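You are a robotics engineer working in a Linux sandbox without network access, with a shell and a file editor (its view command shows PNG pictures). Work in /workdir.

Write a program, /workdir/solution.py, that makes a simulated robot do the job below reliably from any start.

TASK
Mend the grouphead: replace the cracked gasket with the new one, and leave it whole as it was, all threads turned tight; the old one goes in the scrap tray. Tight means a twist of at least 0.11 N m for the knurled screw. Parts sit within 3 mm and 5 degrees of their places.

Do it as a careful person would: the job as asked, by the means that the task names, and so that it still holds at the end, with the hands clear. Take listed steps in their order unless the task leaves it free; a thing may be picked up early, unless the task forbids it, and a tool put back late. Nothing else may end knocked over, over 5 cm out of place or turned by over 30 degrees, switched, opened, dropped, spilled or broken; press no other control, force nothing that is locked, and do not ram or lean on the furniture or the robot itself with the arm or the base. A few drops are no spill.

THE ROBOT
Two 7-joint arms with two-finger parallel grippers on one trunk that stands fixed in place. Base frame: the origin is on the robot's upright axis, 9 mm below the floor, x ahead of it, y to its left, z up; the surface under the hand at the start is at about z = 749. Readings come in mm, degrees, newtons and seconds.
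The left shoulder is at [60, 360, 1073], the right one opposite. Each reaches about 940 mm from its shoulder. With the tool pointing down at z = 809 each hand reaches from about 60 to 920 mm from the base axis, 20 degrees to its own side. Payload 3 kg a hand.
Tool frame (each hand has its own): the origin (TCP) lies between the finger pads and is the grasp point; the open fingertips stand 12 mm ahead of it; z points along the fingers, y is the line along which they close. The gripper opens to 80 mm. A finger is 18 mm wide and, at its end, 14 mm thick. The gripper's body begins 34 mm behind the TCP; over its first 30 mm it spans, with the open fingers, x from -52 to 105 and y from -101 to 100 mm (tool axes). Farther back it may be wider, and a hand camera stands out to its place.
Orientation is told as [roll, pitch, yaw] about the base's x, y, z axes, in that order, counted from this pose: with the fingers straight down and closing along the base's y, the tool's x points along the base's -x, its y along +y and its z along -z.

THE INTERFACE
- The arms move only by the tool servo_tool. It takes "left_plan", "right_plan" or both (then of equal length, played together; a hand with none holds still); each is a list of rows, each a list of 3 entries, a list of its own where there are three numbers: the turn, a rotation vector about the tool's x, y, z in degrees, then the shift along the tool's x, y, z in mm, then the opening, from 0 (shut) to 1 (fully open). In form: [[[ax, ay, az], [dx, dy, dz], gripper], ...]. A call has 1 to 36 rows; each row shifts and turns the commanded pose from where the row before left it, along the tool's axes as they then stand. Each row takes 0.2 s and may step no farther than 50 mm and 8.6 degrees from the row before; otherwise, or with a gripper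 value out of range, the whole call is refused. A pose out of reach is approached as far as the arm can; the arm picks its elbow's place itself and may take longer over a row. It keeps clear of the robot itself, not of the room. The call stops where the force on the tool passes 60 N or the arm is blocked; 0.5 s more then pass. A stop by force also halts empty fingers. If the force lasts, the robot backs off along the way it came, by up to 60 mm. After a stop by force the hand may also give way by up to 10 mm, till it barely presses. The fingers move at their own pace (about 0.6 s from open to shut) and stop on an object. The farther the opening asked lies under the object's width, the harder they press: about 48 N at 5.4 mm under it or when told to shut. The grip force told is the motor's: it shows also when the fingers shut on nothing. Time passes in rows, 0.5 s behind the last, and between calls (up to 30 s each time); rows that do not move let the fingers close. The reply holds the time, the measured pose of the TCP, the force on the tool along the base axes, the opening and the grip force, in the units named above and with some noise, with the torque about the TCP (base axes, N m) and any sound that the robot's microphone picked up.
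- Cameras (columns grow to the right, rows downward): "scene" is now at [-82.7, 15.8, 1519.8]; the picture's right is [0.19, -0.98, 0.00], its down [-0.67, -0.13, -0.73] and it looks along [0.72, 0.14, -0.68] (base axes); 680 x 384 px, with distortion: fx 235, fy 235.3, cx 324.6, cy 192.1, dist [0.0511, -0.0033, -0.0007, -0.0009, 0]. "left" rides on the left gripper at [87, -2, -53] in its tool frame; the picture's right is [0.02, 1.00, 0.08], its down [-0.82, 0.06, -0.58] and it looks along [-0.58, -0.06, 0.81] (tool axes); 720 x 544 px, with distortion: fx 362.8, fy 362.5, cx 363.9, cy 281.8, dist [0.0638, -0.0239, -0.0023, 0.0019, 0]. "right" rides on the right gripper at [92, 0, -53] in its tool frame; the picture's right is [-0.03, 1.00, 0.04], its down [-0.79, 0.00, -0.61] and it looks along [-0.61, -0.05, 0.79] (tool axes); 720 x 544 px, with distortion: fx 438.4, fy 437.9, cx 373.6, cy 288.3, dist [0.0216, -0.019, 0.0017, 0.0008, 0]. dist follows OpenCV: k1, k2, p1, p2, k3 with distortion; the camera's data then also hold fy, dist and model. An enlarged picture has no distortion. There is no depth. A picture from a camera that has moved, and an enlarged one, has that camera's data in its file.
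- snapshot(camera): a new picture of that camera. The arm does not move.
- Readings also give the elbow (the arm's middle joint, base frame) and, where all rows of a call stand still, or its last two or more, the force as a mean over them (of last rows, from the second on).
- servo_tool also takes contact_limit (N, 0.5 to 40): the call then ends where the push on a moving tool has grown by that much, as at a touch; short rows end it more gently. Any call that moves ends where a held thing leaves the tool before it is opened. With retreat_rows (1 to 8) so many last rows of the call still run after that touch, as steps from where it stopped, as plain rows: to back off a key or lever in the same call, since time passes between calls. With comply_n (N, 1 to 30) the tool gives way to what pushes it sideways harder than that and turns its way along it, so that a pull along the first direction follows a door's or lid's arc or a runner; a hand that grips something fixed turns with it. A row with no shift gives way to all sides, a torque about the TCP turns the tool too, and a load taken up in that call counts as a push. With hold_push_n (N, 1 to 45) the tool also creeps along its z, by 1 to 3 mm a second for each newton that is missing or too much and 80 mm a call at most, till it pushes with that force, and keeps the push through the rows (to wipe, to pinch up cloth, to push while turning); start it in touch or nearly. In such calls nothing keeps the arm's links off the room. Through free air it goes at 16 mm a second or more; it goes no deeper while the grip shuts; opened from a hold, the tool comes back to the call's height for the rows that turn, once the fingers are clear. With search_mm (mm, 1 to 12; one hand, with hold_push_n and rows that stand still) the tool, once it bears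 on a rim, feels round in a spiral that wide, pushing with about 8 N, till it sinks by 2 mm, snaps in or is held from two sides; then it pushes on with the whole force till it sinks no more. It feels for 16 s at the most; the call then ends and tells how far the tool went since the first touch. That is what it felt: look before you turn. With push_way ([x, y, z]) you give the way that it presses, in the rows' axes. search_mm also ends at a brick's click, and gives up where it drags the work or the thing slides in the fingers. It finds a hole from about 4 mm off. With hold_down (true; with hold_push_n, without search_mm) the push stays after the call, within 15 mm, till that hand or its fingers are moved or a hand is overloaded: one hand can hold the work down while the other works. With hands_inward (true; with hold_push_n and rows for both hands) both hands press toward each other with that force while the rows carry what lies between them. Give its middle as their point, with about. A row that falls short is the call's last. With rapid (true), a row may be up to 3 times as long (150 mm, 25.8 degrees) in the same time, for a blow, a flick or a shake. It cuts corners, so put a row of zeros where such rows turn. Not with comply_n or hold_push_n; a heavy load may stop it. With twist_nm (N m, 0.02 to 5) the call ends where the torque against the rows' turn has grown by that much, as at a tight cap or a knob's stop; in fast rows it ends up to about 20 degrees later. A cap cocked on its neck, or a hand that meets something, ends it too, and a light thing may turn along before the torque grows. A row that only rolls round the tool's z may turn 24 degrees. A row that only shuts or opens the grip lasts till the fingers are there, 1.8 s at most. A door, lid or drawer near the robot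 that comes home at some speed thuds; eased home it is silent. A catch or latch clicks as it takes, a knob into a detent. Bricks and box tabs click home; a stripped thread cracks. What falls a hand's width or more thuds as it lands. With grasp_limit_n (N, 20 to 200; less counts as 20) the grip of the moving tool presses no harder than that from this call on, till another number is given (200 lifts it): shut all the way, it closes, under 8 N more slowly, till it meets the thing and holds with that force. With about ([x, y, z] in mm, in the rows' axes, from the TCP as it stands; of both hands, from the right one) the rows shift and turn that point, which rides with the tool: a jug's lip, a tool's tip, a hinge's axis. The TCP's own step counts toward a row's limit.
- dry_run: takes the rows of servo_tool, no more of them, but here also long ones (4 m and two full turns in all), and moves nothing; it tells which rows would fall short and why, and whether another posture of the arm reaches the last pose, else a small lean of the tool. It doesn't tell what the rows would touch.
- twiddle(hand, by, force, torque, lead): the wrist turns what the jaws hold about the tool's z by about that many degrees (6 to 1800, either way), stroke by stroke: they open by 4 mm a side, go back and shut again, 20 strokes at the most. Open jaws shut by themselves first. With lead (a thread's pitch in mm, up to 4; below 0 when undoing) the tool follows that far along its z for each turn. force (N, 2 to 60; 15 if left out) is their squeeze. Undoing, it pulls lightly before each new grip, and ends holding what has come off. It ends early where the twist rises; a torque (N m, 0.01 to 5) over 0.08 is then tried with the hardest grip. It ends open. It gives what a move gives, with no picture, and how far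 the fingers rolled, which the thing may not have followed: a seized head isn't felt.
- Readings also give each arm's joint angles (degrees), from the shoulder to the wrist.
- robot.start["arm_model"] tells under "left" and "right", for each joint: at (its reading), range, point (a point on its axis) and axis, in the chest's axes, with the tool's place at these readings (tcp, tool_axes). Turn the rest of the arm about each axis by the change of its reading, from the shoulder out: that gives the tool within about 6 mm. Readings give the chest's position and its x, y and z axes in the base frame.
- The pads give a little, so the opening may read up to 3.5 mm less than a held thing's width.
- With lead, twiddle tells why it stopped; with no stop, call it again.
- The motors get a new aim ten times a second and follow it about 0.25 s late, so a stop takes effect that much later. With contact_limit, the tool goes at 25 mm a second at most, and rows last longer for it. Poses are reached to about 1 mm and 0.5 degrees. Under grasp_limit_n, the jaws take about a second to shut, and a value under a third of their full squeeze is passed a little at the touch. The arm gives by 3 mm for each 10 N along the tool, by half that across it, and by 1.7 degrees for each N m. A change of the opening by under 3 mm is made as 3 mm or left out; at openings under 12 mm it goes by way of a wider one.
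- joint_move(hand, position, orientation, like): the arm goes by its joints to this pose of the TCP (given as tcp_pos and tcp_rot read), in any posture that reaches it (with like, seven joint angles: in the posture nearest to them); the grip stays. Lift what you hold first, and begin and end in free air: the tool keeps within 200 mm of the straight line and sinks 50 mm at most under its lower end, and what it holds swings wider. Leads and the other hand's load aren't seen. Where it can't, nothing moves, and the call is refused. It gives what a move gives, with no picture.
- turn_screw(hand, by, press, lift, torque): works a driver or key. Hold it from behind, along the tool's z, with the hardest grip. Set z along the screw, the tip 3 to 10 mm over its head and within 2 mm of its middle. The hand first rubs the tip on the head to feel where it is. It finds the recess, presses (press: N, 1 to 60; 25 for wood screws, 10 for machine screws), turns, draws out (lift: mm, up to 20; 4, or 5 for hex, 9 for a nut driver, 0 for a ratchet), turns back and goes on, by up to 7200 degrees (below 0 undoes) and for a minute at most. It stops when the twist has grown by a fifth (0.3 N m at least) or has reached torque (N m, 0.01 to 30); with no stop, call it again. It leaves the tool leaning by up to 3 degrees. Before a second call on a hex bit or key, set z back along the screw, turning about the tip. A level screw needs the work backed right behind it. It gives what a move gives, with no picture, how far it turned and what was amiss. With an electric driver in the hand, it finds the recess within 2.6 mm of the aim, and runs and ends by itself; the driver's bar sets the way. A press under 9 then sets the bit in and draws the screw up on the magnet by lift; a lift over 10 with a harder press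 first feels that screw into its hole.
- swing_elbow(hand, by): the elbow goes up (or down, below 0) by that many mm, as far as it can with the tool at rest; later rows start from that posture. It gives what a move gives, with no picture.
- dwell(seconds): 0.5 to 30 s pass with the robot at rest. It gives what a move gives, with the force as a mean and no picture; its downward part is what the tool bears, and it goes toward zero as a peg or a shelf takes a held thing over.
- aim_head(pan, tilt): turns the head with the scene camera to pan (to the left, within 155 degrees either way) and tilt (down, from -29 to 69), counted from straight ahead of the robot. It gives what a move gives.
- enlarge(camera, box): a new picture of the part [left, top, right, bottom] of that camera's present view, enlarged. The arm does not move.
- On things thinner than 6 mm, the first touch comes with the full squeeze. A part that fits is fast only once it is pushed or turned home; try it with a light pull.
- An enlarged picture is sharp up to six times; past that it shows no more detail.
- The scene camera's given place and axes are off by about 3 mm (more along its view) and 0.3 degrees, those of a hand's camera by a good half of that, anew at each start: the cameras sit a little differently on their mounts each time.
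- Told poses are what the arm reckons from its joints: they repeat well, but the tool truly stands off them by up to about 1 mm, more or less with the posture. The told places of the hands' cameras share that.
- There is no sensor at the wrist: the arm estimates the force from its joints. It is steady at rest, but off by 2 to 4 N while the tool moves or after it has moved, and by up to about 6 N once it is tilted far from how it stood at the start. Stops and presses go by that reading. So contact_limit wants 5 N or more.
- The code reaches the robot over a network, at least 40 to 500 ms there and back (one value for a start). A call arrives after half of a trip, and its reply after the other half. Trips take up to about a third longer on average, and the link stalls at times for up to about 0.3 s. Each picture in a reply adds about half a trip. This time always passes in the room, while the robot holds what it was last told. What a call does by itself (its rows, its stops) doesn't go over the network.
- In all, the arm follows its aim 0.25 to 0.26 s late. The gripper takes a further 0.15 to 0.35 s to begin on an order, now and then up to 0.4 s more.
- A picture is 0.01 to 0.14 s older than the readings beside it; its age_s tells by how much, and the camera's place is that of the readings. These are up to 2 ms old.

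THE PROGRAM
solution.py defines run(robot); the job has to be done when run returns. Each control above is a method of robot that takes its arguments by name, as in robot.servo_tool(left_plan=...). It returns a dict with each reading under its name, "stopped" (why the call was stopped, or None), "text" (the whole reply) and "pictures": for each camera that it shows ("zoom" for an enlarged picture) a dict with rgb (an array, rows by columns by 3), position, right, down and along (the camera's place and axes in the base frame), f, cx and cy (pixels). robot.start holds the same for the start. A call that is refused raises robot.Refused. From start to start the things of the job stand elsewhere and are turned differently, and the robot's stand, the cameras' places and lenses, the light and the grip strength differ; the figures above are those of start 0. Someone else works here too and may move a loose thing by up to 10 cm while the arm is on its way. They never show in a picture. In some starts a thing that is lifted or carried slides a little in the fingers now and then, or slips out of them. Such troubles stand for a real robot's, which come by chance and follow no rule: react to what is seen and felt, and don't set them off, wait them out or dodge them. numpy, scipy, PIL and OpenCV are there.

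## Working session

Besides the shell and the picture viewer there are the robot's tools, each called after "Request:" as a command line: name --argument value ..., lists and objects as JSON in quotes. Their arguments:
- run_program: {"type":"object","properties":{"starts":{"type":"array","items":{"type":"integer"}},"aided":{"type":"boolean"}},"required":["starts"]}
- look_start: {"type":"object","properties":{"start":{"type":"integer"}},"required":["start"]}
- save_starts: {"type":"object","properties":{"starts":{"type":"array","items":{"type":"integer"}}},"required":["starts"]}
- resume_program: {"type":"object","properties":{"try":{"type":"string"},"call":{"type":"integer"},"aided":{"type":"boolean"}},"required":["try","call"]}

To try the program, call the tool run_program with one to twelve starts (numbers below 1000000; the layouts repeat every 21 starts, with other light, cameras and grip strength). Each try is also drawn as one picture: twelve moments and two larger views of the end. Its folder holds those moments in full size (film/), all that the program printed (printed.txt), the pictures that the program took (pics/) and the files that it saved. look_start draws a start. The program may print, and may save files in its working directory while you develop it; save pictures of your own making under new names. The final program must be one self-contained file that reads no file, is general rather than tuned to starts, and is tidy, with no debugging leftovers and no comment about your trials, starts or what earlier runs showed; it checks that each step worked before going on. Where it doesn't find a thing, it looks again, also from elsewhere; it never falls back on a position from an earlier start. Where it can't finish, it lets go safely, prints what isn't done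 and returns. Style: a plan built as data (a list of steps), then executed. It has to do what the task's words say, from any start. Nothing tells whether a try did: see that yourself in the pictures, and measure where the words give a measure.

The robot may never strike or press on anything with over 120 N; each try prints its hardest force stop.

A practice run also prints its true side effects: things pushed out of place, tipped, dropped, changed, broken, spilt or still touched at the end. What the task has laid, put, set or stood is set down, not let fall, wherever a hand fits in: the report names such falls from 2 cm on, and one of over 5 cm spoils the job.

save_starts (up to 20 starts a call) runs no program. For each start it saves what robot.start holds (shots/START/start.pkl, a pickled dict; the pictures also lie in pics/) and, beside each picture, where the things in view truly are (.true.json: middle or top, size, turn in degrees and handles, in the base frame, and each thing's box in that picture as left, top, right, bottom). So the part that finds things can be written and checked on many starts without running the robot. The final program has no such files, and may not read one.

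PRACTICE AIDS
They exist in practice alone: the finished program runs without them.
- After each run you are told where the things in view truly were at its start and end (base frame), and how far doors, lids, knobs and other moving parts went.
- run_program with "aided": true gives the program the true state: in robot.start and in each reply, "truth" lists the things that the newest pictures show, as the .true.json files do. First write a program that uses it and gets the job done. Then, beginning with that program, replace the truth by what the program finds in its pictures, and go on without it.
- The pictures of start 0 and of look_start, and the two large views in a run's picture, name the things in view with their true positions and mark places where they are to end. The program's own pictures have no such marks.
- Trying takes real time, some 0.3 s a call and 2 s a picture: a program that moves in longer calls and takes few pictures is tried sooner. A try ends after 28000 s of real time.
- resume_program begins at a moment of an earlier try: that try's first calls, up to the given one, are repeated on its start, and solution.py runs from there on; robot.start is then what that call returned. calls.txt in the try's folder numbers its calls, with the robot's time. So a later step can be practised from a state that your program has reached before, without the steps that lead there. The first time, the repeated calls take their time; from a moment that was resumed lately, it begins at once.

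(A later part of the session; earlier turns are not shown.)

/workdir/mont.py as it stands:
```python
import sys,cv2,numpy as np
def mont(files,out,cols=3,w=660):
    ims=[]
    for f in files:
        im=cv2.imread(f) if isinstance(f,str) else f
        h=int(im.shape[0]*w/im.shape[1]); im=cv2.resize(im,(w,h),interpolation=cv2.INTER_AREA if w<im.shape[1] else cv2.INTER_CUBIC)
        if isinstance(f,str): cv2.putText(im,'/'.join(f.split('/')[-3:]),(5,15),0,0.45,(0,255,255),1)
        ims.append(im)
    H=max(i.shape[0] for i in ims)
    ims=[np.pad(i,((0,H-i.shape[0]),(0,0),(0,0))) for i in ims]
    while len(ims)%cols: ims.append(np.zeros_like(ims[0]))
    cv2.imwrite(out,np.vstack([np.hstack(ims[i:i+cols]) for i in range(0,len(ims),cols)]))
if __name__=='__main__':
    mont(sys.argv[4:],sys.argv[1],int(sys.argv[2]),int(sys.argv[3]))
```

View /tmp/m.png

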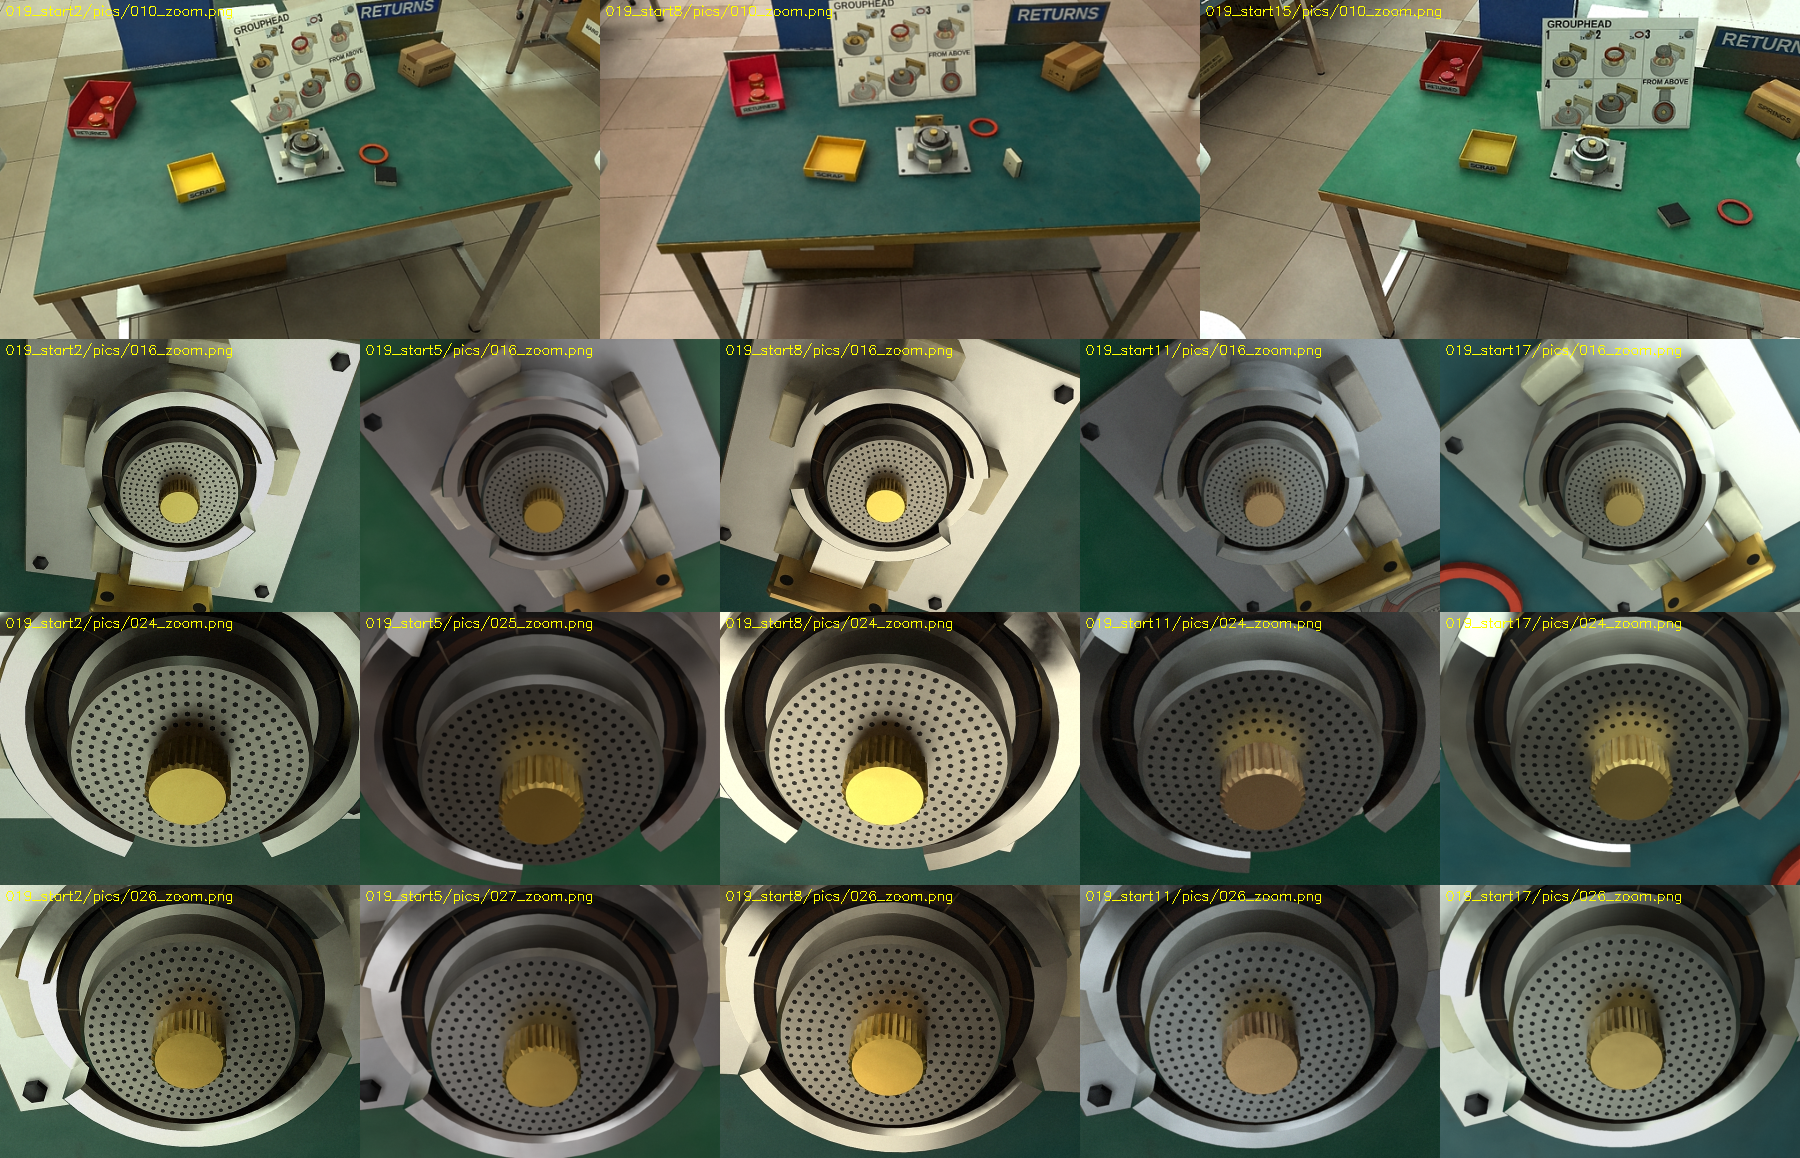

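```bash
cd /workdir && cat src/10_base.py
```

```text
"""Replace the cracked gasket of an espresso grouphead.

The knurled screw is undone and left standing in the group screen, so that both come off and go back together.
The gaskets are taken by their wall, at one of the two notches in the grouphead's rim. Where one hand cannot reach
both ends of a way, the gasket is laid on the bench between the hands. Lengths are mm, angles degrees, forces N.
"""
from dataclasses import dataclass

import cv2
import numpy as np
from scipy import ndimage, optimize, sparse, spatial
from scipy.spatial.transform import Rotation

# The robot.
SIDE = {"left": 1, "right": -1}
SHOULDER = np.array([60.0, 360.0, 1073.0])
ARM_SPAN, WRIST_BEHIND, WRIST_ASIDE = 718.0, 207.0, 88.0
WRIST_RANGE = (-195.0, 105.0)
PARK = np.array([400.0, 520.0, 1030.0])
FINGERS_DOWN = np.diag([-1.0, 1.0, -1.0])
TIP, FINGER_THICK, FULL_OPEN = 12.4, 14.2, 80.0
UP = np.array([0.0, 0.0, 1.0])
BENCH_GUESS, TRAY_HEIGHT = 745.0, 27.0

# The grouphead's proportions. Its actual size is measured as a factor on them; heights count from the bench.
PERFORATION_RADII = 11.5 + 2.6 * np.arange(6)
SCREEN_TOP, SCREEN_HEIGHT, SCREEN_RADIUS = 72.0, 15.2, 27.8
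HEAD_RADIUS, HEAD_HEIGHT, THREAD_LENGTH, THREAD_PITCH = 9.0, 10.0, 7.3, 1.0
POST_TOP, POST_RADIUS, BORE_RADIUS = 70.0, 11.0, 2.7
SEAT, RIM_TOP, BODY_RADIUS, PLATE_TOP = 48.0, 63.0, 46.0, 8.0
GASKET_OUTER, GASKET_INNER, GASKET_HEIGHT = 36.3, 28.6, 8.6
GASKET_MIDDLE = (GASKET_OUTER + GASKET_INNER) / 2


class Failure(Exception):
    """A step cannot be completed."""


# ---------------------------------------------------------------- geometry

def at(xy, z):
    return np.array([xy[0], xy[1], z], float)


def heading(angle):
    a = np.radians(angle)
    return np.stack([np.cos(a), np.sin(a), np.zeros_like(a)], -1)


def bearing(v):
    return float(np.degrees(np.arctan2(v[1], v[0])))


def wrap(angle, period=360.0):
    return (angle + period / 2) % period - period / 2


def apart(a, b):
    """Distance seen from above."""
    return float(np.hypot(a[0] - b[0], a[1] - b[1]))


def tool_axes(rpy):
    return Rotation.from_euler("xyz", rpy, degrees=True).as_matrix() @ FINGERS_DOWN


def upright(yaw):
    return np.array([0.0, 0.0, yaw])


def disc(radius):
    size = 2 * int(round(radius)) + 1
    return cv2.getStructuringElement(cv2.MORPH_ELLIPSE, (size, size))


@dataclass
class Round:
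    """Where a round part is: a point on its axis, and the axis."""
    middle: np.ndarray
    normal: np.ndarray

    @property
    def tilt(self):
        return float(np.degrees(np.arccos(min(1.0, self.normal[2]))))

    def spokes(self, angles):
        level = heading(np.asarray(angles, float))
        spokes = level - (level @ self.normal)[..., None] * self.normal
        return spokes / np.linalg.norm(spokes, axis=-1, keepdims=True)


class Grid:
    """A level raster: rows run along the base's x, columns along its y."""

    def __init__(self, middle, half, cell):
        self.cell, self.z = cell, middle[2]
        count = np.round(np.broadcast_to(half, 2) / cell).astype(int)
        self.corner = np.asarray(middle[:2], float) - count * cell
        self.shape = tuple(2 * count + 1)

    def point(self, index):
        xy = self.corner + np.asarray(index, float) * self.cell
        return np.concatenate([xy, np.full(xy.shape[:-1] + (1,), self.z)], -1)

    def points(self):
        return self.point(np.moveaxis(np.indices(self.shape), 0, -1))

    def index(self, points):
        ij = np.round((np.asarray(points)[..., :2] - self.corner) / self.cell).astype(int)
        return tuple(np.moveaxis(np.clip(ij, 0, np.array(self.shape) - 1), -1, 0))


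class View:
    """A picture with its camera; mount_error is a shift and a turn of the camera in its own axes."""

    def __init__(self, picture, mount_error=np.zeros(6)):
        self.picture = picture
        self.rgb = np.asarray(picture["rgb"])
        told = np.array([picture["right"], picture["down"], picture["along"]], float).T
        self.position = np.asarray(picture["position"], float) + told @ mount_error[:3]
        self.axes = told @ Rotation.from_rotvec(mount_error[3:], degrees=True).as_matrix()
        self.focal = np.array([picture["f"], picture.get("fy", picture["f"])], float)
        self.middle = np.array([picture["cx"], picture["cy"]], float)
        self.dist = np.asarray(picture.get("dist", np.zeros(5)), float)

    def distort(self, xy):
        k1, k2, p1, p2, k3 = self.dist
        x, y = xy[..., 0], xy[..., 1]
        r2 = np.minimum(x * x + y * y, 3.0)
        gain = 1 + r2 * (k1 + r2 * (k2 + r2 * k3))
        return np.stack([x * gain + 2 * p1 * x * y + p2 * (r2 + 2 * x * x),
                         y * gain + 2 * p2 * x * y + p1 * (r2 + 2 * y * y)], -1)

    def project(self, points):
        local = (np.asarray(points) - self.position) @ self.axes
        return self.distort(local[..., :2] / np.maximum(local[..., 2:], 1.0)) * self.focal + self.middle

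    def rays(self, pixels):
        seen = (np.asarray(pixels, float) - self.middle) / self.focal
        xy = seen
        for _ in range(5 if self.dist.any() else 0):
            xy = xy + seen - self.distort(xy)
        return np.concatenate([xy, np.ones_like(xy[..., :1])], -1) @ self.axes.T

    def sees(self, points):
        pixels = self.project(points)
        return np.all((pixels >= 1) & (pixels <= np.array(self.rgb.shape[1::-1]) - 2), -1)

    def sample(self, points, image=None):
        """The picture's values (or those of an image made from it) at a two-dimensional array of points."""
        image = self.rgb if image is None else image
        pixels = np.clip(self.project(points), -1e4, 1e4).astype(np.float32)
        return cv2.remap(np.asarray(image, np.float32), pixels[..., 0], pixels[..., 1], cv2.INTER_LINEAR,
                         borderMode=cv2.BORDER_REPLICATE)
```

```bash
cd /workdir && cat src/20_vision.py src/30_arm.py dev.py /tmp/t.py
```

```text
# ---------------------------------------------------------------- finding things in pictures

def channels(view):
    return np.moveaxis(cv2.GaussianBlur(view.rgb.astype(np.float32), (0, 0), 0.8), -1, 0)


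def redness(view):
    r, g, b = channels(view)
    return np.clip((r - 2 * g + b) / (r + g + b + 30) / 0.3, -0.6, 1.0)


def darkness(view):
    return -np.log(np.minimum(channels(view).max(0), 130) + 20) / 0.6


def yellowness(view):
    r, g, b = channels(view)
    return (np.minimum(r, 1.3 * g) - b) / (r + g + b + 30)


def mat_mask(view, middle):
    """The pixels that show the bench's mat, whose tint is the commonest one around the given point."""
    r, g, b = channels(view)
    tint = np.log((0.7 * g + 0.3 * b + 15) / (r + 15))
    points = Grid(middle, (170, 400), 5.0).points()
    seen = view.sees(points)
    usual_tint, usual_light = (np.median(view.sample(points, image)[seen]) for image in (tint, g))
    return (tint > 0.06 + 0.35 * usual_tint) & (g > 0.35 * usual_light)


def largest_blob(mask):
    labels, count = ndimage.label(mask)
    return labels == 1 + np.argmax(np.bincount(labels.ravel())[1:]) if count else np.zeros(mask.shape, bool)


def filled_hull(mask):
    hull = np.zeros(mask.shape, np.uint8)
    if mask.any():
        cv2.fillConvexPoly(hull, cv2.convexHull(cv2.findNonZero(mask.astype(np.uint8))), 1)
    return hull


def axis_distance(view, pixels, part, lifts=0.0):
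    """How far from the part's axis the pixels lie, on planes that are lifted along that axis."""
    rays = view.rays(pixels)
    lifts = np.broadcast_to(lifts, len(rays))[:, None]
    depth = ((part.middle - view.position) @ part.normal + lifts) / (rays @ part.normal)[:, None]
    return np.linalg.norm(view.position + rays * depth - part.middle - lifts * part.normal, axis=1)


def fit_round(view, pixels, radii, guess, lifts=0.0, slack=0.3):
    """The pose of a round part from pixels on circles round its axis, and their misfits."""
    across = guess.spokes([0, 90])

    def pose(v):
        normal = guess.normal + v[3:] @ across / 30
        return Round(guess.middle + v[:3], normal / np.linalg.norm(normal))

    def misfit(v):
        return np.concatenate([axis_distance(view, pixels, pose(v), lifts) - radii, 0.01 * v])

    fit = optimize.least_squares(misfit, np.zeros(5), loss="cauchy", f_scale=slack, max_nfev=60)
    return pose(fit.x), np.abs(fit.fun[:-5])


def find_perforations(view, guess, search):
    """The pixels of the largest dense field of small dark dots."""
    grid = Grid(guess, search + 30, 0.25)
    light = cv2.GaussianBlur(np.log(view.sample(grid.points(), view.rgb.mean(2)) + 10), (0, 0), 1.9)
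    xx, yy, xy = (cv2.Sobel(light, cv2.CV_32F, *order, ksize=3) for order in ((2, 0), (0, 2), (1, 1)))
    mean, spread = (xx + yy) / 2, np.hypot((xx - yy) / 2, xy)
    pit = mean - spread
    index = np.argwhere((mean == ndimage.maximum_filter(mean, 7)) & (pit > 0.06) & (spread < 0.5 * mean))
    dots = grid.point(index)
    if len(dots) < 60:
        return None
    strength = pit[tuple(index.T)]
    near = spatial.cKDTree(dots).query_pairs(4.2, output_type="ndarray")
    near = near[np.abs(np.log(strength[near[:, 0]] / strength[near[:, 1]])) < 0.4]
    for _ in range(2):
        near = near[(np.bincount(near.ravel(), minlength=len(dots))[near] >= 3).all(1)]
    links = sparse.coo_matrix((np.ones(len(near)), tuple(near.T)), (len(dots),) * 2)
    labels = sparse.csgraph.connected_components(links, directed=False)[1]
    field = dots[labels == np.bincount(labels).argmax()]
    return field if len(field) >= 60 else None


def find_screen(view, guess, size, search=15.0):
    """The screen's top face from its rings of perforations, with their pixels and nominal radii; or None."""
    dots = find_perforations(view, guess, search)
    if dots is None:
        return None
    pixels = view.project(dots)
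    hull = spatial.ConvexHull(dots[:, :2]).vertices
    screen = Round(at(cv2.minEnclosingCircle(dots[:, :2].astype(np.float32))[0], guess[2]), UP)
    for slack in (1.0, 0.2):
        screen, _ = fit_round(view, pixels[hull], size * PERFORATION_RADII[-1], screen, slack=slack)
    for _ in range(3):
        seen = axis_distance(view, pixels, screen) / size
        radii = PERFORATION_RADII[np.abs(seen[:, None] - PERFORATION_RADII).argmin(1)]
        screen, misfit = fit_round(view, pixels, size * radii, screen)
    good = misfit < 0.35
    return (screen, pixels[good], radii[good]) if good.mean() > 0.75 else None


def calibrate(sightings, guess):
    """The camera's mounting error, the screen's middle and the grouphead's size from several views of the screen."""
    doubt = np.array([2.0, 2.0, 3.0, 0.2, 0.2, 0.2])

    def misfit(v):
        screen = Round(guess + v[6:9], UP)
        parts = [(axis_distance(View(view.picture, v[:6]), pixels, screen) - (1 + v[9] / 100) * radii) / 0.8
                 for view, pixels, radii in sightings]
        return np.concatenate(parts + [v[:6] / doubt])

    v = optimize.least_squares(misfit, np.zeros(10)).x
    return v[:6], guess + v[6:9], 1 + v[9] / 100


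def fit_gasket(view, likeness, guess, size, reach=6.0):
    """Fits a gasket's outline to an image that is high on the gasket. Gives it and the share of outline seen."""
    angles = np.arange(0.0, 360.0, 5.0)
    outward = np.repeat([1.0, -1.0], len(angles))
    radii = size * np.where(outward > 0, GASKET_OUTER, GASKET_INNER)
    gasket, share = guess, 0.0
    for span in (reach, reach, 0.6 * reach, 2.0, 1.5):
        spokes = np.tile(gasket.spokes(angles), (2, 1))
        facing = outward * np.sum(spokes * (view.position - gasket.middle - radii[:, None] * spokes), 1) > 0
        lifts = np.where(facing, -1, 1) * size * (GASKET_HEIGHT / 2 - 0.5)
        steps = np.arange(-span, span, 0.15)
        lines = (gasket.middle + lifts[:, None] * gasket.normal)[:, None] \
            + (radii[:, None] + outward[:, None] * steps)[..., None] * spokes[:, None]
        fall = -ndimage.gaussian_filter1d(view.sample(lines, likeness), 3.0, axis=1, order=1, mode="nearest") / 0.15
        edge = lines[np.arange(len(lines)), fall.argmax(1)]
        clear = (fall.max(1) > 0.2) & view.sees(edge)
        if clear.sum() < 30:
            return guess, 0.0
        gasket, misfit = fit_round(view, view.project(edge[clear]), radii[clear], gasket, lifts[clear], span / 4)
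        share = np.sum(misfit < 0.8) / len(edge)
    return gasket, share


def find_gasket(view, colour, guess, size, search):
    """The best gasket of this colour within search of the guess, or None."""
    likeness = colour(view)
    grid = Grid(guess, np.asarray(search) + 50.0, 2.0)
    points = grid.points()
    ridge = cv2.morphologyEx(view.sample(points, likeness), cv2.MORPH_TOPHAT, disc(6)) * view.sees(points)
    ridge = np.minimum(ridge, 0.8)
    radius = 2.0 * np.hypot(*(np.indices((51, 51)) - 25)) / size
    band, rest = np.abs(radius - GASKET_MIDDLE) < 5, radius < 18
    score = cv2.filter2D(ridge, -1, (band / band.sum() - 0.5 * rest / rest.sum()).astype(np.float32),
                         borderType=cv2.BORDER_CONSTANT)
    score[np.any(np.abs(points - guess)[..., :2] > search, -1)] = 0
    peaks = np.argwhere((score == ndimage.maximum_filter(score, 9)) & (score > 0.15))
    fits = [fit_gasket(view, likeness, Round(grid.point(peak), UP), size)
            for peak in sorted(peaks, key=lambda p: -score[tuple(p)])[:4]]
    fits = [fit for fit in fits if fit[1] > 0.55]
    return max(fits, key=lambda fit: fit[1])[0] if fits else None


def find_tray(view, guess, search):
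    """The scrap tray's middle at the bench's height, the bearing of a side and its width; or None."""
    grid = Grid(guess, np.asarray(search) + 100.0, 2.0)
    yellow = yellowness(view) > 0.2
    outlines = []
    for lift in (2.0, TRAY_HEIGHT):
        points = grid.points() + lift * UP
        mask = ((view.sample(points, yellow) > 0.5) & view.sees(points)).astype(np.uint8)
        core = largest_blob(cv2.erode(cv2.morphologyEx(mask, cv2.MORPH_CLOSE, disc(8)), disc(14)))
        if not core.any():
            return None
        middle = grid.point(np.argwhere(core).mean(0))
        mask = cv2.morphologyEx(mask, cv2.MORPH_OPEN, disc(1))
        outlines.append(filled_hull(mask * (np.linalg.norm((points - middle)[..., :2], axis=-1) < 125)))
    footprint = np.argwhere(outlines[0] & outlines[1]).astype(np.float32)
    if len(footprint) < 1500:
        return None
    middle, sides, angle = cv2.minAreaRect(footprint)
    if not 95 < 2 * min(sides) <= 2 * max(sides) < 160 or max(sides) > 1.18 * min(sides):
        return None
    return grid.point(middle), angle, sum(sides)


def find_fixture(grid, mat):
    """Roughly where the grouphead is: the nearest thing on the mat that is as broad as its base plate."""
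    things = cv2.morphologyEx((~mat).astype(np.uint8), cv2.MORPH_CLOSE, disc(10 / grid.cell))
    things = ndimage.binary_fill_holes(things & cv2.erode(filled_hull(mat), disc(20 / grid.cell)))
    depth = ndimage.distance_transform_edt(things) * grid.cell
    return depth


def plate_bearing(view, middle):
    """The bearing of the base plate's straight edges, within 45 degrees of straight ahead."""
    grid = Grid(middle, 140, 0.7)
    points = grid.points()
    r, g, b = np.moveaxis(view.sample(points), -1, 0)
    edges = cv2.Canny(np.uint8(cv2.GaussianBlur(70 * np.log(r / 10 + 1), (0, 0), 1.5)), 15, 30)
    radius = np.linalg.norm(points - middle, axis=-1)
    marks = (points - middle)[(edges > 0) & ndimage.binary_erosion(view.sees(points), iterations=4) & (radius > 65)]
    angles = np.arange(-45.0, 45.0, 0.5)

    def straightness(angle):
        counts = [np.histogram(marks @ heading(angle + turn), np.arange(65, 125, 0.7))[0] for turn in (0, 90, 180, 270)]
        return sum(np.convolve(count, [1, 2, 1]).max() for count in counts)

    return float(max(angles, key=straightness))


# ---------------------------------------------------------------- the arms

def enlarged(robot, camera, view, points):
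    """A new picture of the part of the camera's view that holds these points."""
    size = np.array(view.rgb.shape[1::-1], float)
    pixels = np.clip(view.project(points), 0, size)
    low, high = pixels.min(0), pixels.max(0)
    half = size / 2 * np.clip(((high - low) / size).max(), 1 / 6, 1.0)
    middle = np.clip((low + high) / 2, half, size - half)
    box = [int(v) for v in (*np.ceil(middle - half), *np.floor(middle + half))]
    return robot.enlarge(camera=camera, box=box)["pictures"]["zoom"]


class Arm:
    """One arm, moved by poses in the base frame, with its gripper and its camera."""

    def __init__(self, robot, name):
        self.robot, self.name, self.side = robot, name, SIDE[name]
        self.shoulder = SHOULDER * [1, self.side, 1]
        self.mount_error = np.zeros(6)
        self.take(robot.dwell(seconds=0.5))
        self.opening = min(self.width, FULL_OPEN)
        self.first_picture = robot.snapshot(camera=name)["pictures"][name]
        self.first_pose = self.pos, self.axes

    def take(self, reply, aim=None):
        """Stores a reply's readings. Rows start from the commanded pose, which is tracked here as the aim."""
        self.stopped = reply["stopped"] or ""
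        self.text = reply["text"]
        self.pos = np.array(reply[self.name + "_tcp_pos"], float)
        self.rpy = np.array(reply[self.name + "_tcp_rot"], float)
        self.axes = tool_axes(self.rpy)
        self.width = float(reply[self.name + "_width"])
        self.force = np.array(reply[self.name + "_wrist_force"], float)
        self.twist = float(reply[self.name + "_moment"][2])
        self.wrist = float(reply[self.name + "_joint angles"][6])
        if aim is None or self.stopped or np.linalg.norm(aim[0] - self.pos) > 3.0:
            self.aim_pos, self.aim_axes = self.pos, self.axes
        else:
            lag = Rotation.from_matrix(aim[1].T @ self.axes).as_rotvec()
            share = 1.0 if np.degrees(np.linalg.norm(lag)) > 2.0 else 0.3
            self.aim_pos = aim[0] + share * (self.pos - aim[0])
            self.aim_axes = aim[1] @ Rotation.from_rotvec(share * lag).as_matrix()
        return reply

    def spare_reach(self, pos, rpy=(0, 0, 0)):
        along = tool_axes(rpy)[:, 2]
        offset = np.asarray(pos) - WRIST_BEHIND * along - self.shoulder
        axial = offset @ along
        radial = np.linalg.norm(offset - axial[..., None] * along, axis=-1)
        return ARM_SPAN - np.hypot(axial, radial - WRIST_ASIDE)

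    def within_reach(self, pos, spare=12.0):
        """The point, drawn toward the shoulder as far as the upright tool needs."""
        pos = np.array(pos, float)
        while self.spare_reach(pos) < spare:
            pos -= 2.0 * heading(bearing(pos - self.shoulder))
        return pos

    def wrist_for(self, pos, yaw):
        middle = np.mean(WRIST_RANGE)
        return middle + wrap(self.side * (yaw - bearing(pos - self.shoulder)) - middle)

    def can_turn_to(self, pos, yaw):
        return WRIST_RANGE[0] <= self.wrist_for(pos, yaw) <= WRIST_RANGE[1]

    def yaw_for(self, pos, wrist):
        return bearing(pos - self.shoulder) + self.side * wrist

    def play(self, rows, aim=None, **options):
        return self.take(self.robot.servo_tool(**{self.name + "_plan": rows}, **options), aim)

    def go(self, pos, rpy=None, step=40.0, turn=8.0, opening=None, touch=None):
        """Moves straight to a pose, turning the way that the wrist allows. False if the move was stopped."""
        pos = np.asarray(pos, float)
        if opening is not None:
            self.opening = min(opening, FULL_OPEN)
        start = self.aim_pos
        first = Rotation.from_matrix(self.aim_axes @ FINGERS_DOWN).as_euler("xyz", degrees=True)
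        near = self.yaw_for(start, self.wrist)
        first[2] = near + wrap(first[2] - near)
        last = first if rpy is None else np.array([rpy[0], rpy[1], self.yaw_for(pos, self.wrist_for(pos, rpy[2]))])
        count = int(max(np.linalg.norm(pos - start) / step, np.abs(last - first).sum() / turn)) + 1
        way = [(start + t * (pos - start), tool_axes(first + t * (last - first)))
               for t in np.arange(1, count + 1) / count]
        for part in (way[i:i + 36] for i in range(0, count, 36)):
            rows, (p, axes) = [], (self.aim_pos, self.aim_axes)
            for next_p, next_axes in part:
                rows.append([Rotation.from_matrix(axes.T @ next_axes).as_rotvec(degrees=True).tolist(),
                             (axes.T @ (next_p - p)).tolist(), self.opening / FULL_OPEN])
                p, axes = next_p, next_axes
            self.play(rows, part[-1], **({"contact_limit": touch} if touch else {}))
            if self.stopped:
                return False
        return True

    def grip(self, opening, force=None):
        self.opening = min(opening, FULL_OPEN)
        rows = [[[0, 0, 0], [0, 0, 0], self.opening / FULL_OPEN]] * 2
        self.play(rows, (self.aim_pos, self.aim_axes), **({"grasp_limit_n": force} if force else {}))
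        return self.width

    def park(self):
        if self.pos[2] < PARK[2] - 60:
            self.go(self.within_reach(at(self.pos, PARK[2] - 50)))
        self.go(PARK * [1, self.side, 1], upright(0.0))

    def look(self, middle=None, radius=50.0):
        """A picture from the hand, enlarged to a level disc if one is given."""
        if middle is None:
            return View(self.robot.snapshot(camera=self.name)["pictures"][self.name], self.mount_error)
        now = View(self.first_picture, self.mount_error)
        turned = self.axes @ self.first_pose[1].T
        now.position, now.axes = self.pos + turned @ (now.position - self.first_pose[0]), turned @ now.axes
        rim = middle + radius * heading(np.arange(0.0, 360.0, 30.0))
        return View(enlarged(self.robot, self.name, now, rim), self.mount_error)


import glob,json,cv2,numpy as np
for f in sorted(glob.glob('/workdir/src/*.py')): exec(compile(open(f).read(),f,'exec'))
from mont import mont
def L(f,err=np.zeros(6)):
    p=json.load(open(f.replace('.png','.json'))); p['rgb']=cv2.imread(f)[:,:,::-1].copy(); return View(p,err)
def Z(run): return sorted(glob.glob(f'/workdir/runs/{run}/pics/*zoom.png'))
DS=[2,5,6,8,9,10,11,12,13,14,17]
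def TR(s): return json.load(open(f'/workdir/runs/019_start{s}/truth.json'))
import sys,time; sys.path.insert(0,'/workdir')
exec(open('/workdir/dev.py').read())
np.set_printoptions(precision=2,suppress=True,linewidth=200)
ims=[]
for s in DS:
    T=TR(s); c=at(T['group screen']['centre'],T['group screen']['foot_top_z'][1]); z=Z(f'019_start{s}'); S=[]; t0=time.time()
    for i in range(3,8):
        v=L(z[i]); f=find_screen(v,c+([15,-10,15] if i==3 else [3,2,-6]),1.0,40 if i==3 else 15)
        if f is None: print('none',s,i); continue
        S.append((v,f[1],f[2]))
    e,m,size=calibrate(S,c); tab=T['new gasket']['foot_top_z'][0]
    hv=[f for f in sorted(glob.glob(f'runs/019_start{s}/pics/*.png')) if 'left' in f or 'right' in f]
    print(s,[len(x[1]) for x in S],e,m-c,'s %.3f'%size,'%.1f %.1f'%(T['new gasket']['size'][0]/size,(c[2]-tab)/size),'yaw',plate_bearing(L(hv[-2],e),at(c,tab+8))-T['group screen']['yaw']-90)
    g=np.array(T['new gasket']['centre']); v=L(hv[-1]); r=find_gasket(v,redness,g+[20,10,0],size,60)
    v=L(z[0]); r2=find_gasket(v,redness,np.array([780,0,tab+4]),size,(230,600)); tr=find_tray(v,np.array([750,0,tab]),(170,550))
    print('    ring',r and (r.middle-g,round(r.tilt,1)),r2 and (r2.middle-g,round(r2.tilt,1)),'tray',tr and (tr[0][:2]-T['scrap tray']['centre'][:2],round(wrap(tr[1]-T['scrap tray']['yaw'],90),1),round(tr[2]-T['scrap tray']['size'][0])),round(time.time()-t0,1))
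    grid=Grid([800,0,745],(400,700),4.0); mat=largest_blob((v.sample(grid.points(),mat_mask(v,[750,0,745]))>.5)&v.sees(grid.points()))
    d=find_fixture(grid,mat); im=np.dstack([mat*100,d*3,(d>68)*255]).clip(0,255).astype(np.uint8); ims.append(im[::-1,::-1].copy())
mont(ims,'/tmp/m.png',4,351)
```

```bash
cd /workdir && tail -70 solution.py; ls; ls runs | tail -30; cat mont.py
```

```text
        return self.take(self.robot.servo_tool(**{self.name + "_plan": rows}, **options), aim)

    def go(self, pos, rpy=None, step=40.0, turn=8.0, opening=None, touch=None):
        """Moves straight to a pose, turning the way that the wrist allows. False if the move was stopped."""
        pos = np.asarray(pos, float)
        if opening is not None:
            self.opening = min(opening, FULL_OPEN)
        start = self.aim_pos
        first = Rotation.from_matrix(self.aim_axes @ FINGERS_DOWN).as_euler("xyz", degrees=True)
        near = self.yaw_for(start, self.wrist)
        first[2] = near + wrap(first[2] - near)
        last = first if rpy is None else np.array([rpy[0], rpy[1], self.yaw_for(pos, self.wrist_for(pos, rpy[2]))])
        count = int(max(np.linalg.norm(pos - start) / step, np.abs(last - first).sum() / turn)) + 1
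        way = [(start + t * (pos - start), tool_axes(first + t * (last - first)))
               for t in np.arange(1, count + 1) / count]
        for part in (way[i:i + 36] for i in range(0, count, 36)):
            rows, (p, axes) = [], (self.aim_pos, self.aim_axes)
            for next_p, next_axes in part:
                rows.append([Rotation.from_matrix(axes.T @ next_axes).as_rotvec(degrees=True).tolist(),
                             (axes.T @ (next_p - p)).tolist(), self.opening / FULL_OPEN])
                p, axes = next_p, next_axes
            self.play(rows, part[-1], **({"contact_limit": touch} if touch else {}))
            if self.stopped:
                return False
        return True

    def grip(self, opening, force=None):
        self.opening = min(opening, FULL_OPEN)
        rows = [[[0, 0, 0], [0, 0, 0], self.opening / FULL_OPEN]] * 2
        self.play(rows, (self.aim_pos, self.aim_axes), **({"grasp_limit_n": force} if force else {}))
        return self.width

    def park(self):
        if self.pos[2] < PARK[2] - 60:
            self.go(self.within_reach(at(self.pos, PARK[2] - 50)))
        self.go(PARK * [1, self.side, 1], upright(0.0))

    def look(self, middle=None, radius=50.0):
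        """A picture from the hand, enlarged to a level disc if one is given."""
        if middle is None:
            return View(self.robot.snapshot(camera=self.name)["pictures"][self.name], self.mount_error)
        now = View(self.first_picture, self.mount_error)
        turned = self.axes @ self.first_pose[1].T
        now.position, now.axes = self.pos + turned @ (now.position - self.first_pose[0]), turned @ now.axes
        rim = middle + radius * heading(np.arange(0.0, 360.0, 30.0))
        return View(enlarged(self.robot, self.name, now, rim), self.mount_error)


def run(robot):
    import json
    arms={n:Arm(robot,n) for n in SIDE}
    for a in arms.values(): a.park()
    r=robot.aim_head(pan=0,tilt=43)
    v=View(robot.snapshot(camera='scene')['pictures']['scene'])
    for ys in ((-620,620),(-620,40),(-40,620)):
        enlarged(robot,'scene',v,np.array([[x,y,745] for x in (520,1050) for y in ys]))
    r=robot.snapshot(camera='scene')
    T={t['name']:t for t in (r.get('truth') or []) if 'centre' in t}
    json.dump(T,open('truth.json','w'))
    if 'group screen' not in T: return
    c=at(T['group screen']['centre'],T['group screen']['foot_top_z'][1])
    a=max(arms.values(),key=lambda a:a.spare_reach(c))
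    yaw=a.yaw_for(c,0)
    a.go(a.within_reach(c+130*UP-25*heading(yaw)),upright(yaw)); a.look(); a.look(c,70)
    for w,hgt in ((0,50),(80,80),(-80,50),(-160,70)):
        yaw=a.yaw_for(c,w)
        a.go(a.within_reach(c+hgt*UP),upright(yaw)); a.look(c,40); print(w,a.wrist,a.pos,a.stopped)
    a.go(a.within_reach(c+100*UP),upright(0)); a.park()
    a=arms['right']; c=np.array(T['new gasket']['centre']); yaw=a.yaw_for(c,0)
    a.go(a.within_reach(c+130*UP-20*heading(yaw)),upright(yaw)); a.look()
dev.py
lib0.py
mont.py
pics
runs
shots
solution.py
src
start0
tab.py
tab2.py
vt.py
002_start1
004_start0
005_start0
006_start0
007_start0
008_start0
009_start0
010_start0
011_start0
012_start3
013_start1
014_start1
015_start1
016_start1
017_start1
019_start10
019_start11
019_start12
019_start13
019_start14
019_start15
019_start17
019_start2
019_start5
019_start6
019_start8
019_start9
import sys,cv2,numpy as np
def mont(files,out,cols=3,w=660):
    ims=[]
    for f in files:
        im=cv2.imread(f) if isinstance(f,str) else f
        h=int(im.shape[0]*w/im.shape[1]); im=cv2.resize(im,(w,h),interpolation=cv2.INTER_AREA if w<im.shape[1] else cv2.INTER_CUBIC)
        if isinstance(f,str): cv2.putText(im,'/'.join(f.split('/')[-3:]),(5,15),0,0.45,(0,255,255),1)
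        ims.append(im)
    H=max(i.shape[0] for i in ims)
    ims=[np.pad(i,((0,H-i.shape[0]),(0,0),(0,0))) for i in ims]
    while len(ims)%cols: ims.append(np.zeros_like(ims[0]))
    cv2.imwrite(out,np.vstack([np.hstack(ims[i:i+cols]) for i in range(0,len(ims),cols)]))
if __name__=='__main__':
    mont(sys.argv[4:],sys.argv[1],int(sys.argv[2]),int(sys.argv[3]))
```

```bash
cd /workdir && python3 - <<'E'
s=open('/tmp/t.py').read()
s=s.replace("'tray',tr and (","'tray',tr if 'scrap tray' not in T else tr and (")
open('/tmp/t.py','w').write(s)
E
python3 /tmp/t.py
```

```text
2 [241, 227, 241, 231, 240] [-2.42  0.67 -0.23 -0.14  0.28  0.09] [-0.22 -0.38  0.9 ] s 0.993 73.5 72.5 yaw 0.5
    ring (array([-1.11,  0.1 , -0.43]), 0.8) None tray (array([710.95, 247.12, 733.  ]), 23.198591232299805, 116.73143768310547) 0.6
5 [240, 231, 239, 232, 237] [-0.29 -1.03 -2.02 -0.09  0.05 -0.1 ] [0.33 0.18 3.52] s 1.009 73.3 72.3 yaw 0.0
    ring (array([-1.61, -2.17,  1.41]), 0.5) (array([-7.7 , -3.98, 10.72]), 1.7) tray (array([757.54, 328.93, 743.  ]), 13.495734214782715, 124.77673721313477) 0.5
6 [241, 226, 241, 232, 240] [ 1.53  0.6   1.05 -0.08 -0.09 -0.07] [ 0.34 -0.3   2.48] s 1.048 73.4 72.5 yaw 0.0
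    ring (array([-2.34, -2.13,  5.55]), 2.1) (array([-29.74,  12.41,  29.84]), 2.7) tray (array([775.47, 198.88, 744.  ]), 75.96376037597656, 113.02159881591797) 0.5
8 [242, 234, 241, 233, 240] [ 1.85  0.42  0.25 -0.02  0.06 -0.09] [-0.54 -0.69  0.35] s 1.014 73.0 72.0 yaw 0.0
    ring (array([-0.9 , -2.95, -0.16]), 0.8) None tray (array([766.32, 155.24, 747.  ]), 81.8698959350586, 126.71354293823242) 0.5
9 [243, 232, 241, 233, 240] [-1.41  0.57  1.95 -0.04 -0.1   0.06] [ 0.11 -0.24  2.4 ] s 0.977 73.7 72.7 yaw -0.5
    ring (array([-1.8 ,  1.54,  2.82]), 0.4) (array([ 5.6 , -2.4 ,  3.12]), 0.8) tray (array([713.41, 168.42, 745.  ]), 87.51044464111328, 127.57513046264648) 0.5
10 [241, 231, 241, 231, 238] [-1.22  0.34  0.93  0.22  0.2  -0.28] [ 0.33 -0.8   0.18] s 0.968 73.4 72.3 yaw 0.5
    ring (array([ 0.6 , -0.59,  1.79]), 0.4) None tray None 0.5
11 [241, 232, 239, 234, 238] [-0.97  0.26  0.26 -0.29  0.35 -0.13] [0.26 0.89 1.94] s 1.008 73.4 72.4 yaw 0.0
    ring (array([-3.02,  1.13,  4.62]), 1.3) (array([-22.49,   6.5 ,  18.7 ]), 2.4) tray (array([723.71, 359.74, 742.  ]), 15.255120277404785, 125.59469223022461) 0.5
12 [240, 232, 241, 232, 239] [-0.3   0.83  0.84  0.03  0.17  0.14] [ 0.22 -0.83  3.31] s 1.034 72.5 71.5 yaw 0.0
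    ring (array([-2.74, -0.03,  5.33]), 1.4) (array([-10.56,   4.65,  17.72]), 1.5) tray None 0.5
13 [240, 231, 239, 232, 237] [ 0.38 -0.41 -1.44  0.04 -0.04  0.05] [-0.51 -0.03 -0.22] s 1.049 72.4 71.5 yaw 0.5
    ring (array([0.06, 0.51, 2.52]), 1.3) None tray (array([ 2.  , -6.93]), -0.8, 0) 0.5
14 [242, 233, 241, 233, 239] [-0.33 -0.42 -1.89  0.15 -0.13  0.07] [ 0.22 -0.01  0.34] s 0.946 73.0 71.9 yaw 0.5
    ring (array([2.12, 1.13, 1.14]), 0.1) None tray (array([717.72, 265.98, 732.  ]), 85.42607879638672, 128.9480438232422) 0.6
17 [243, 235, 241, 234, 240] [-1.82  0.29  2.85  0.03  0.14 -0.01] [ 0.63 -0.07 -2.78] s 1.008 74.4 73.4 yaw 0.0
    ring (array([-3.37, -1.41,  3.6 ]), 0.7) None tray (array([710.58, 251.47, 750.  ]), 20.556045532226562, 113.64695739746094) 0.6
```

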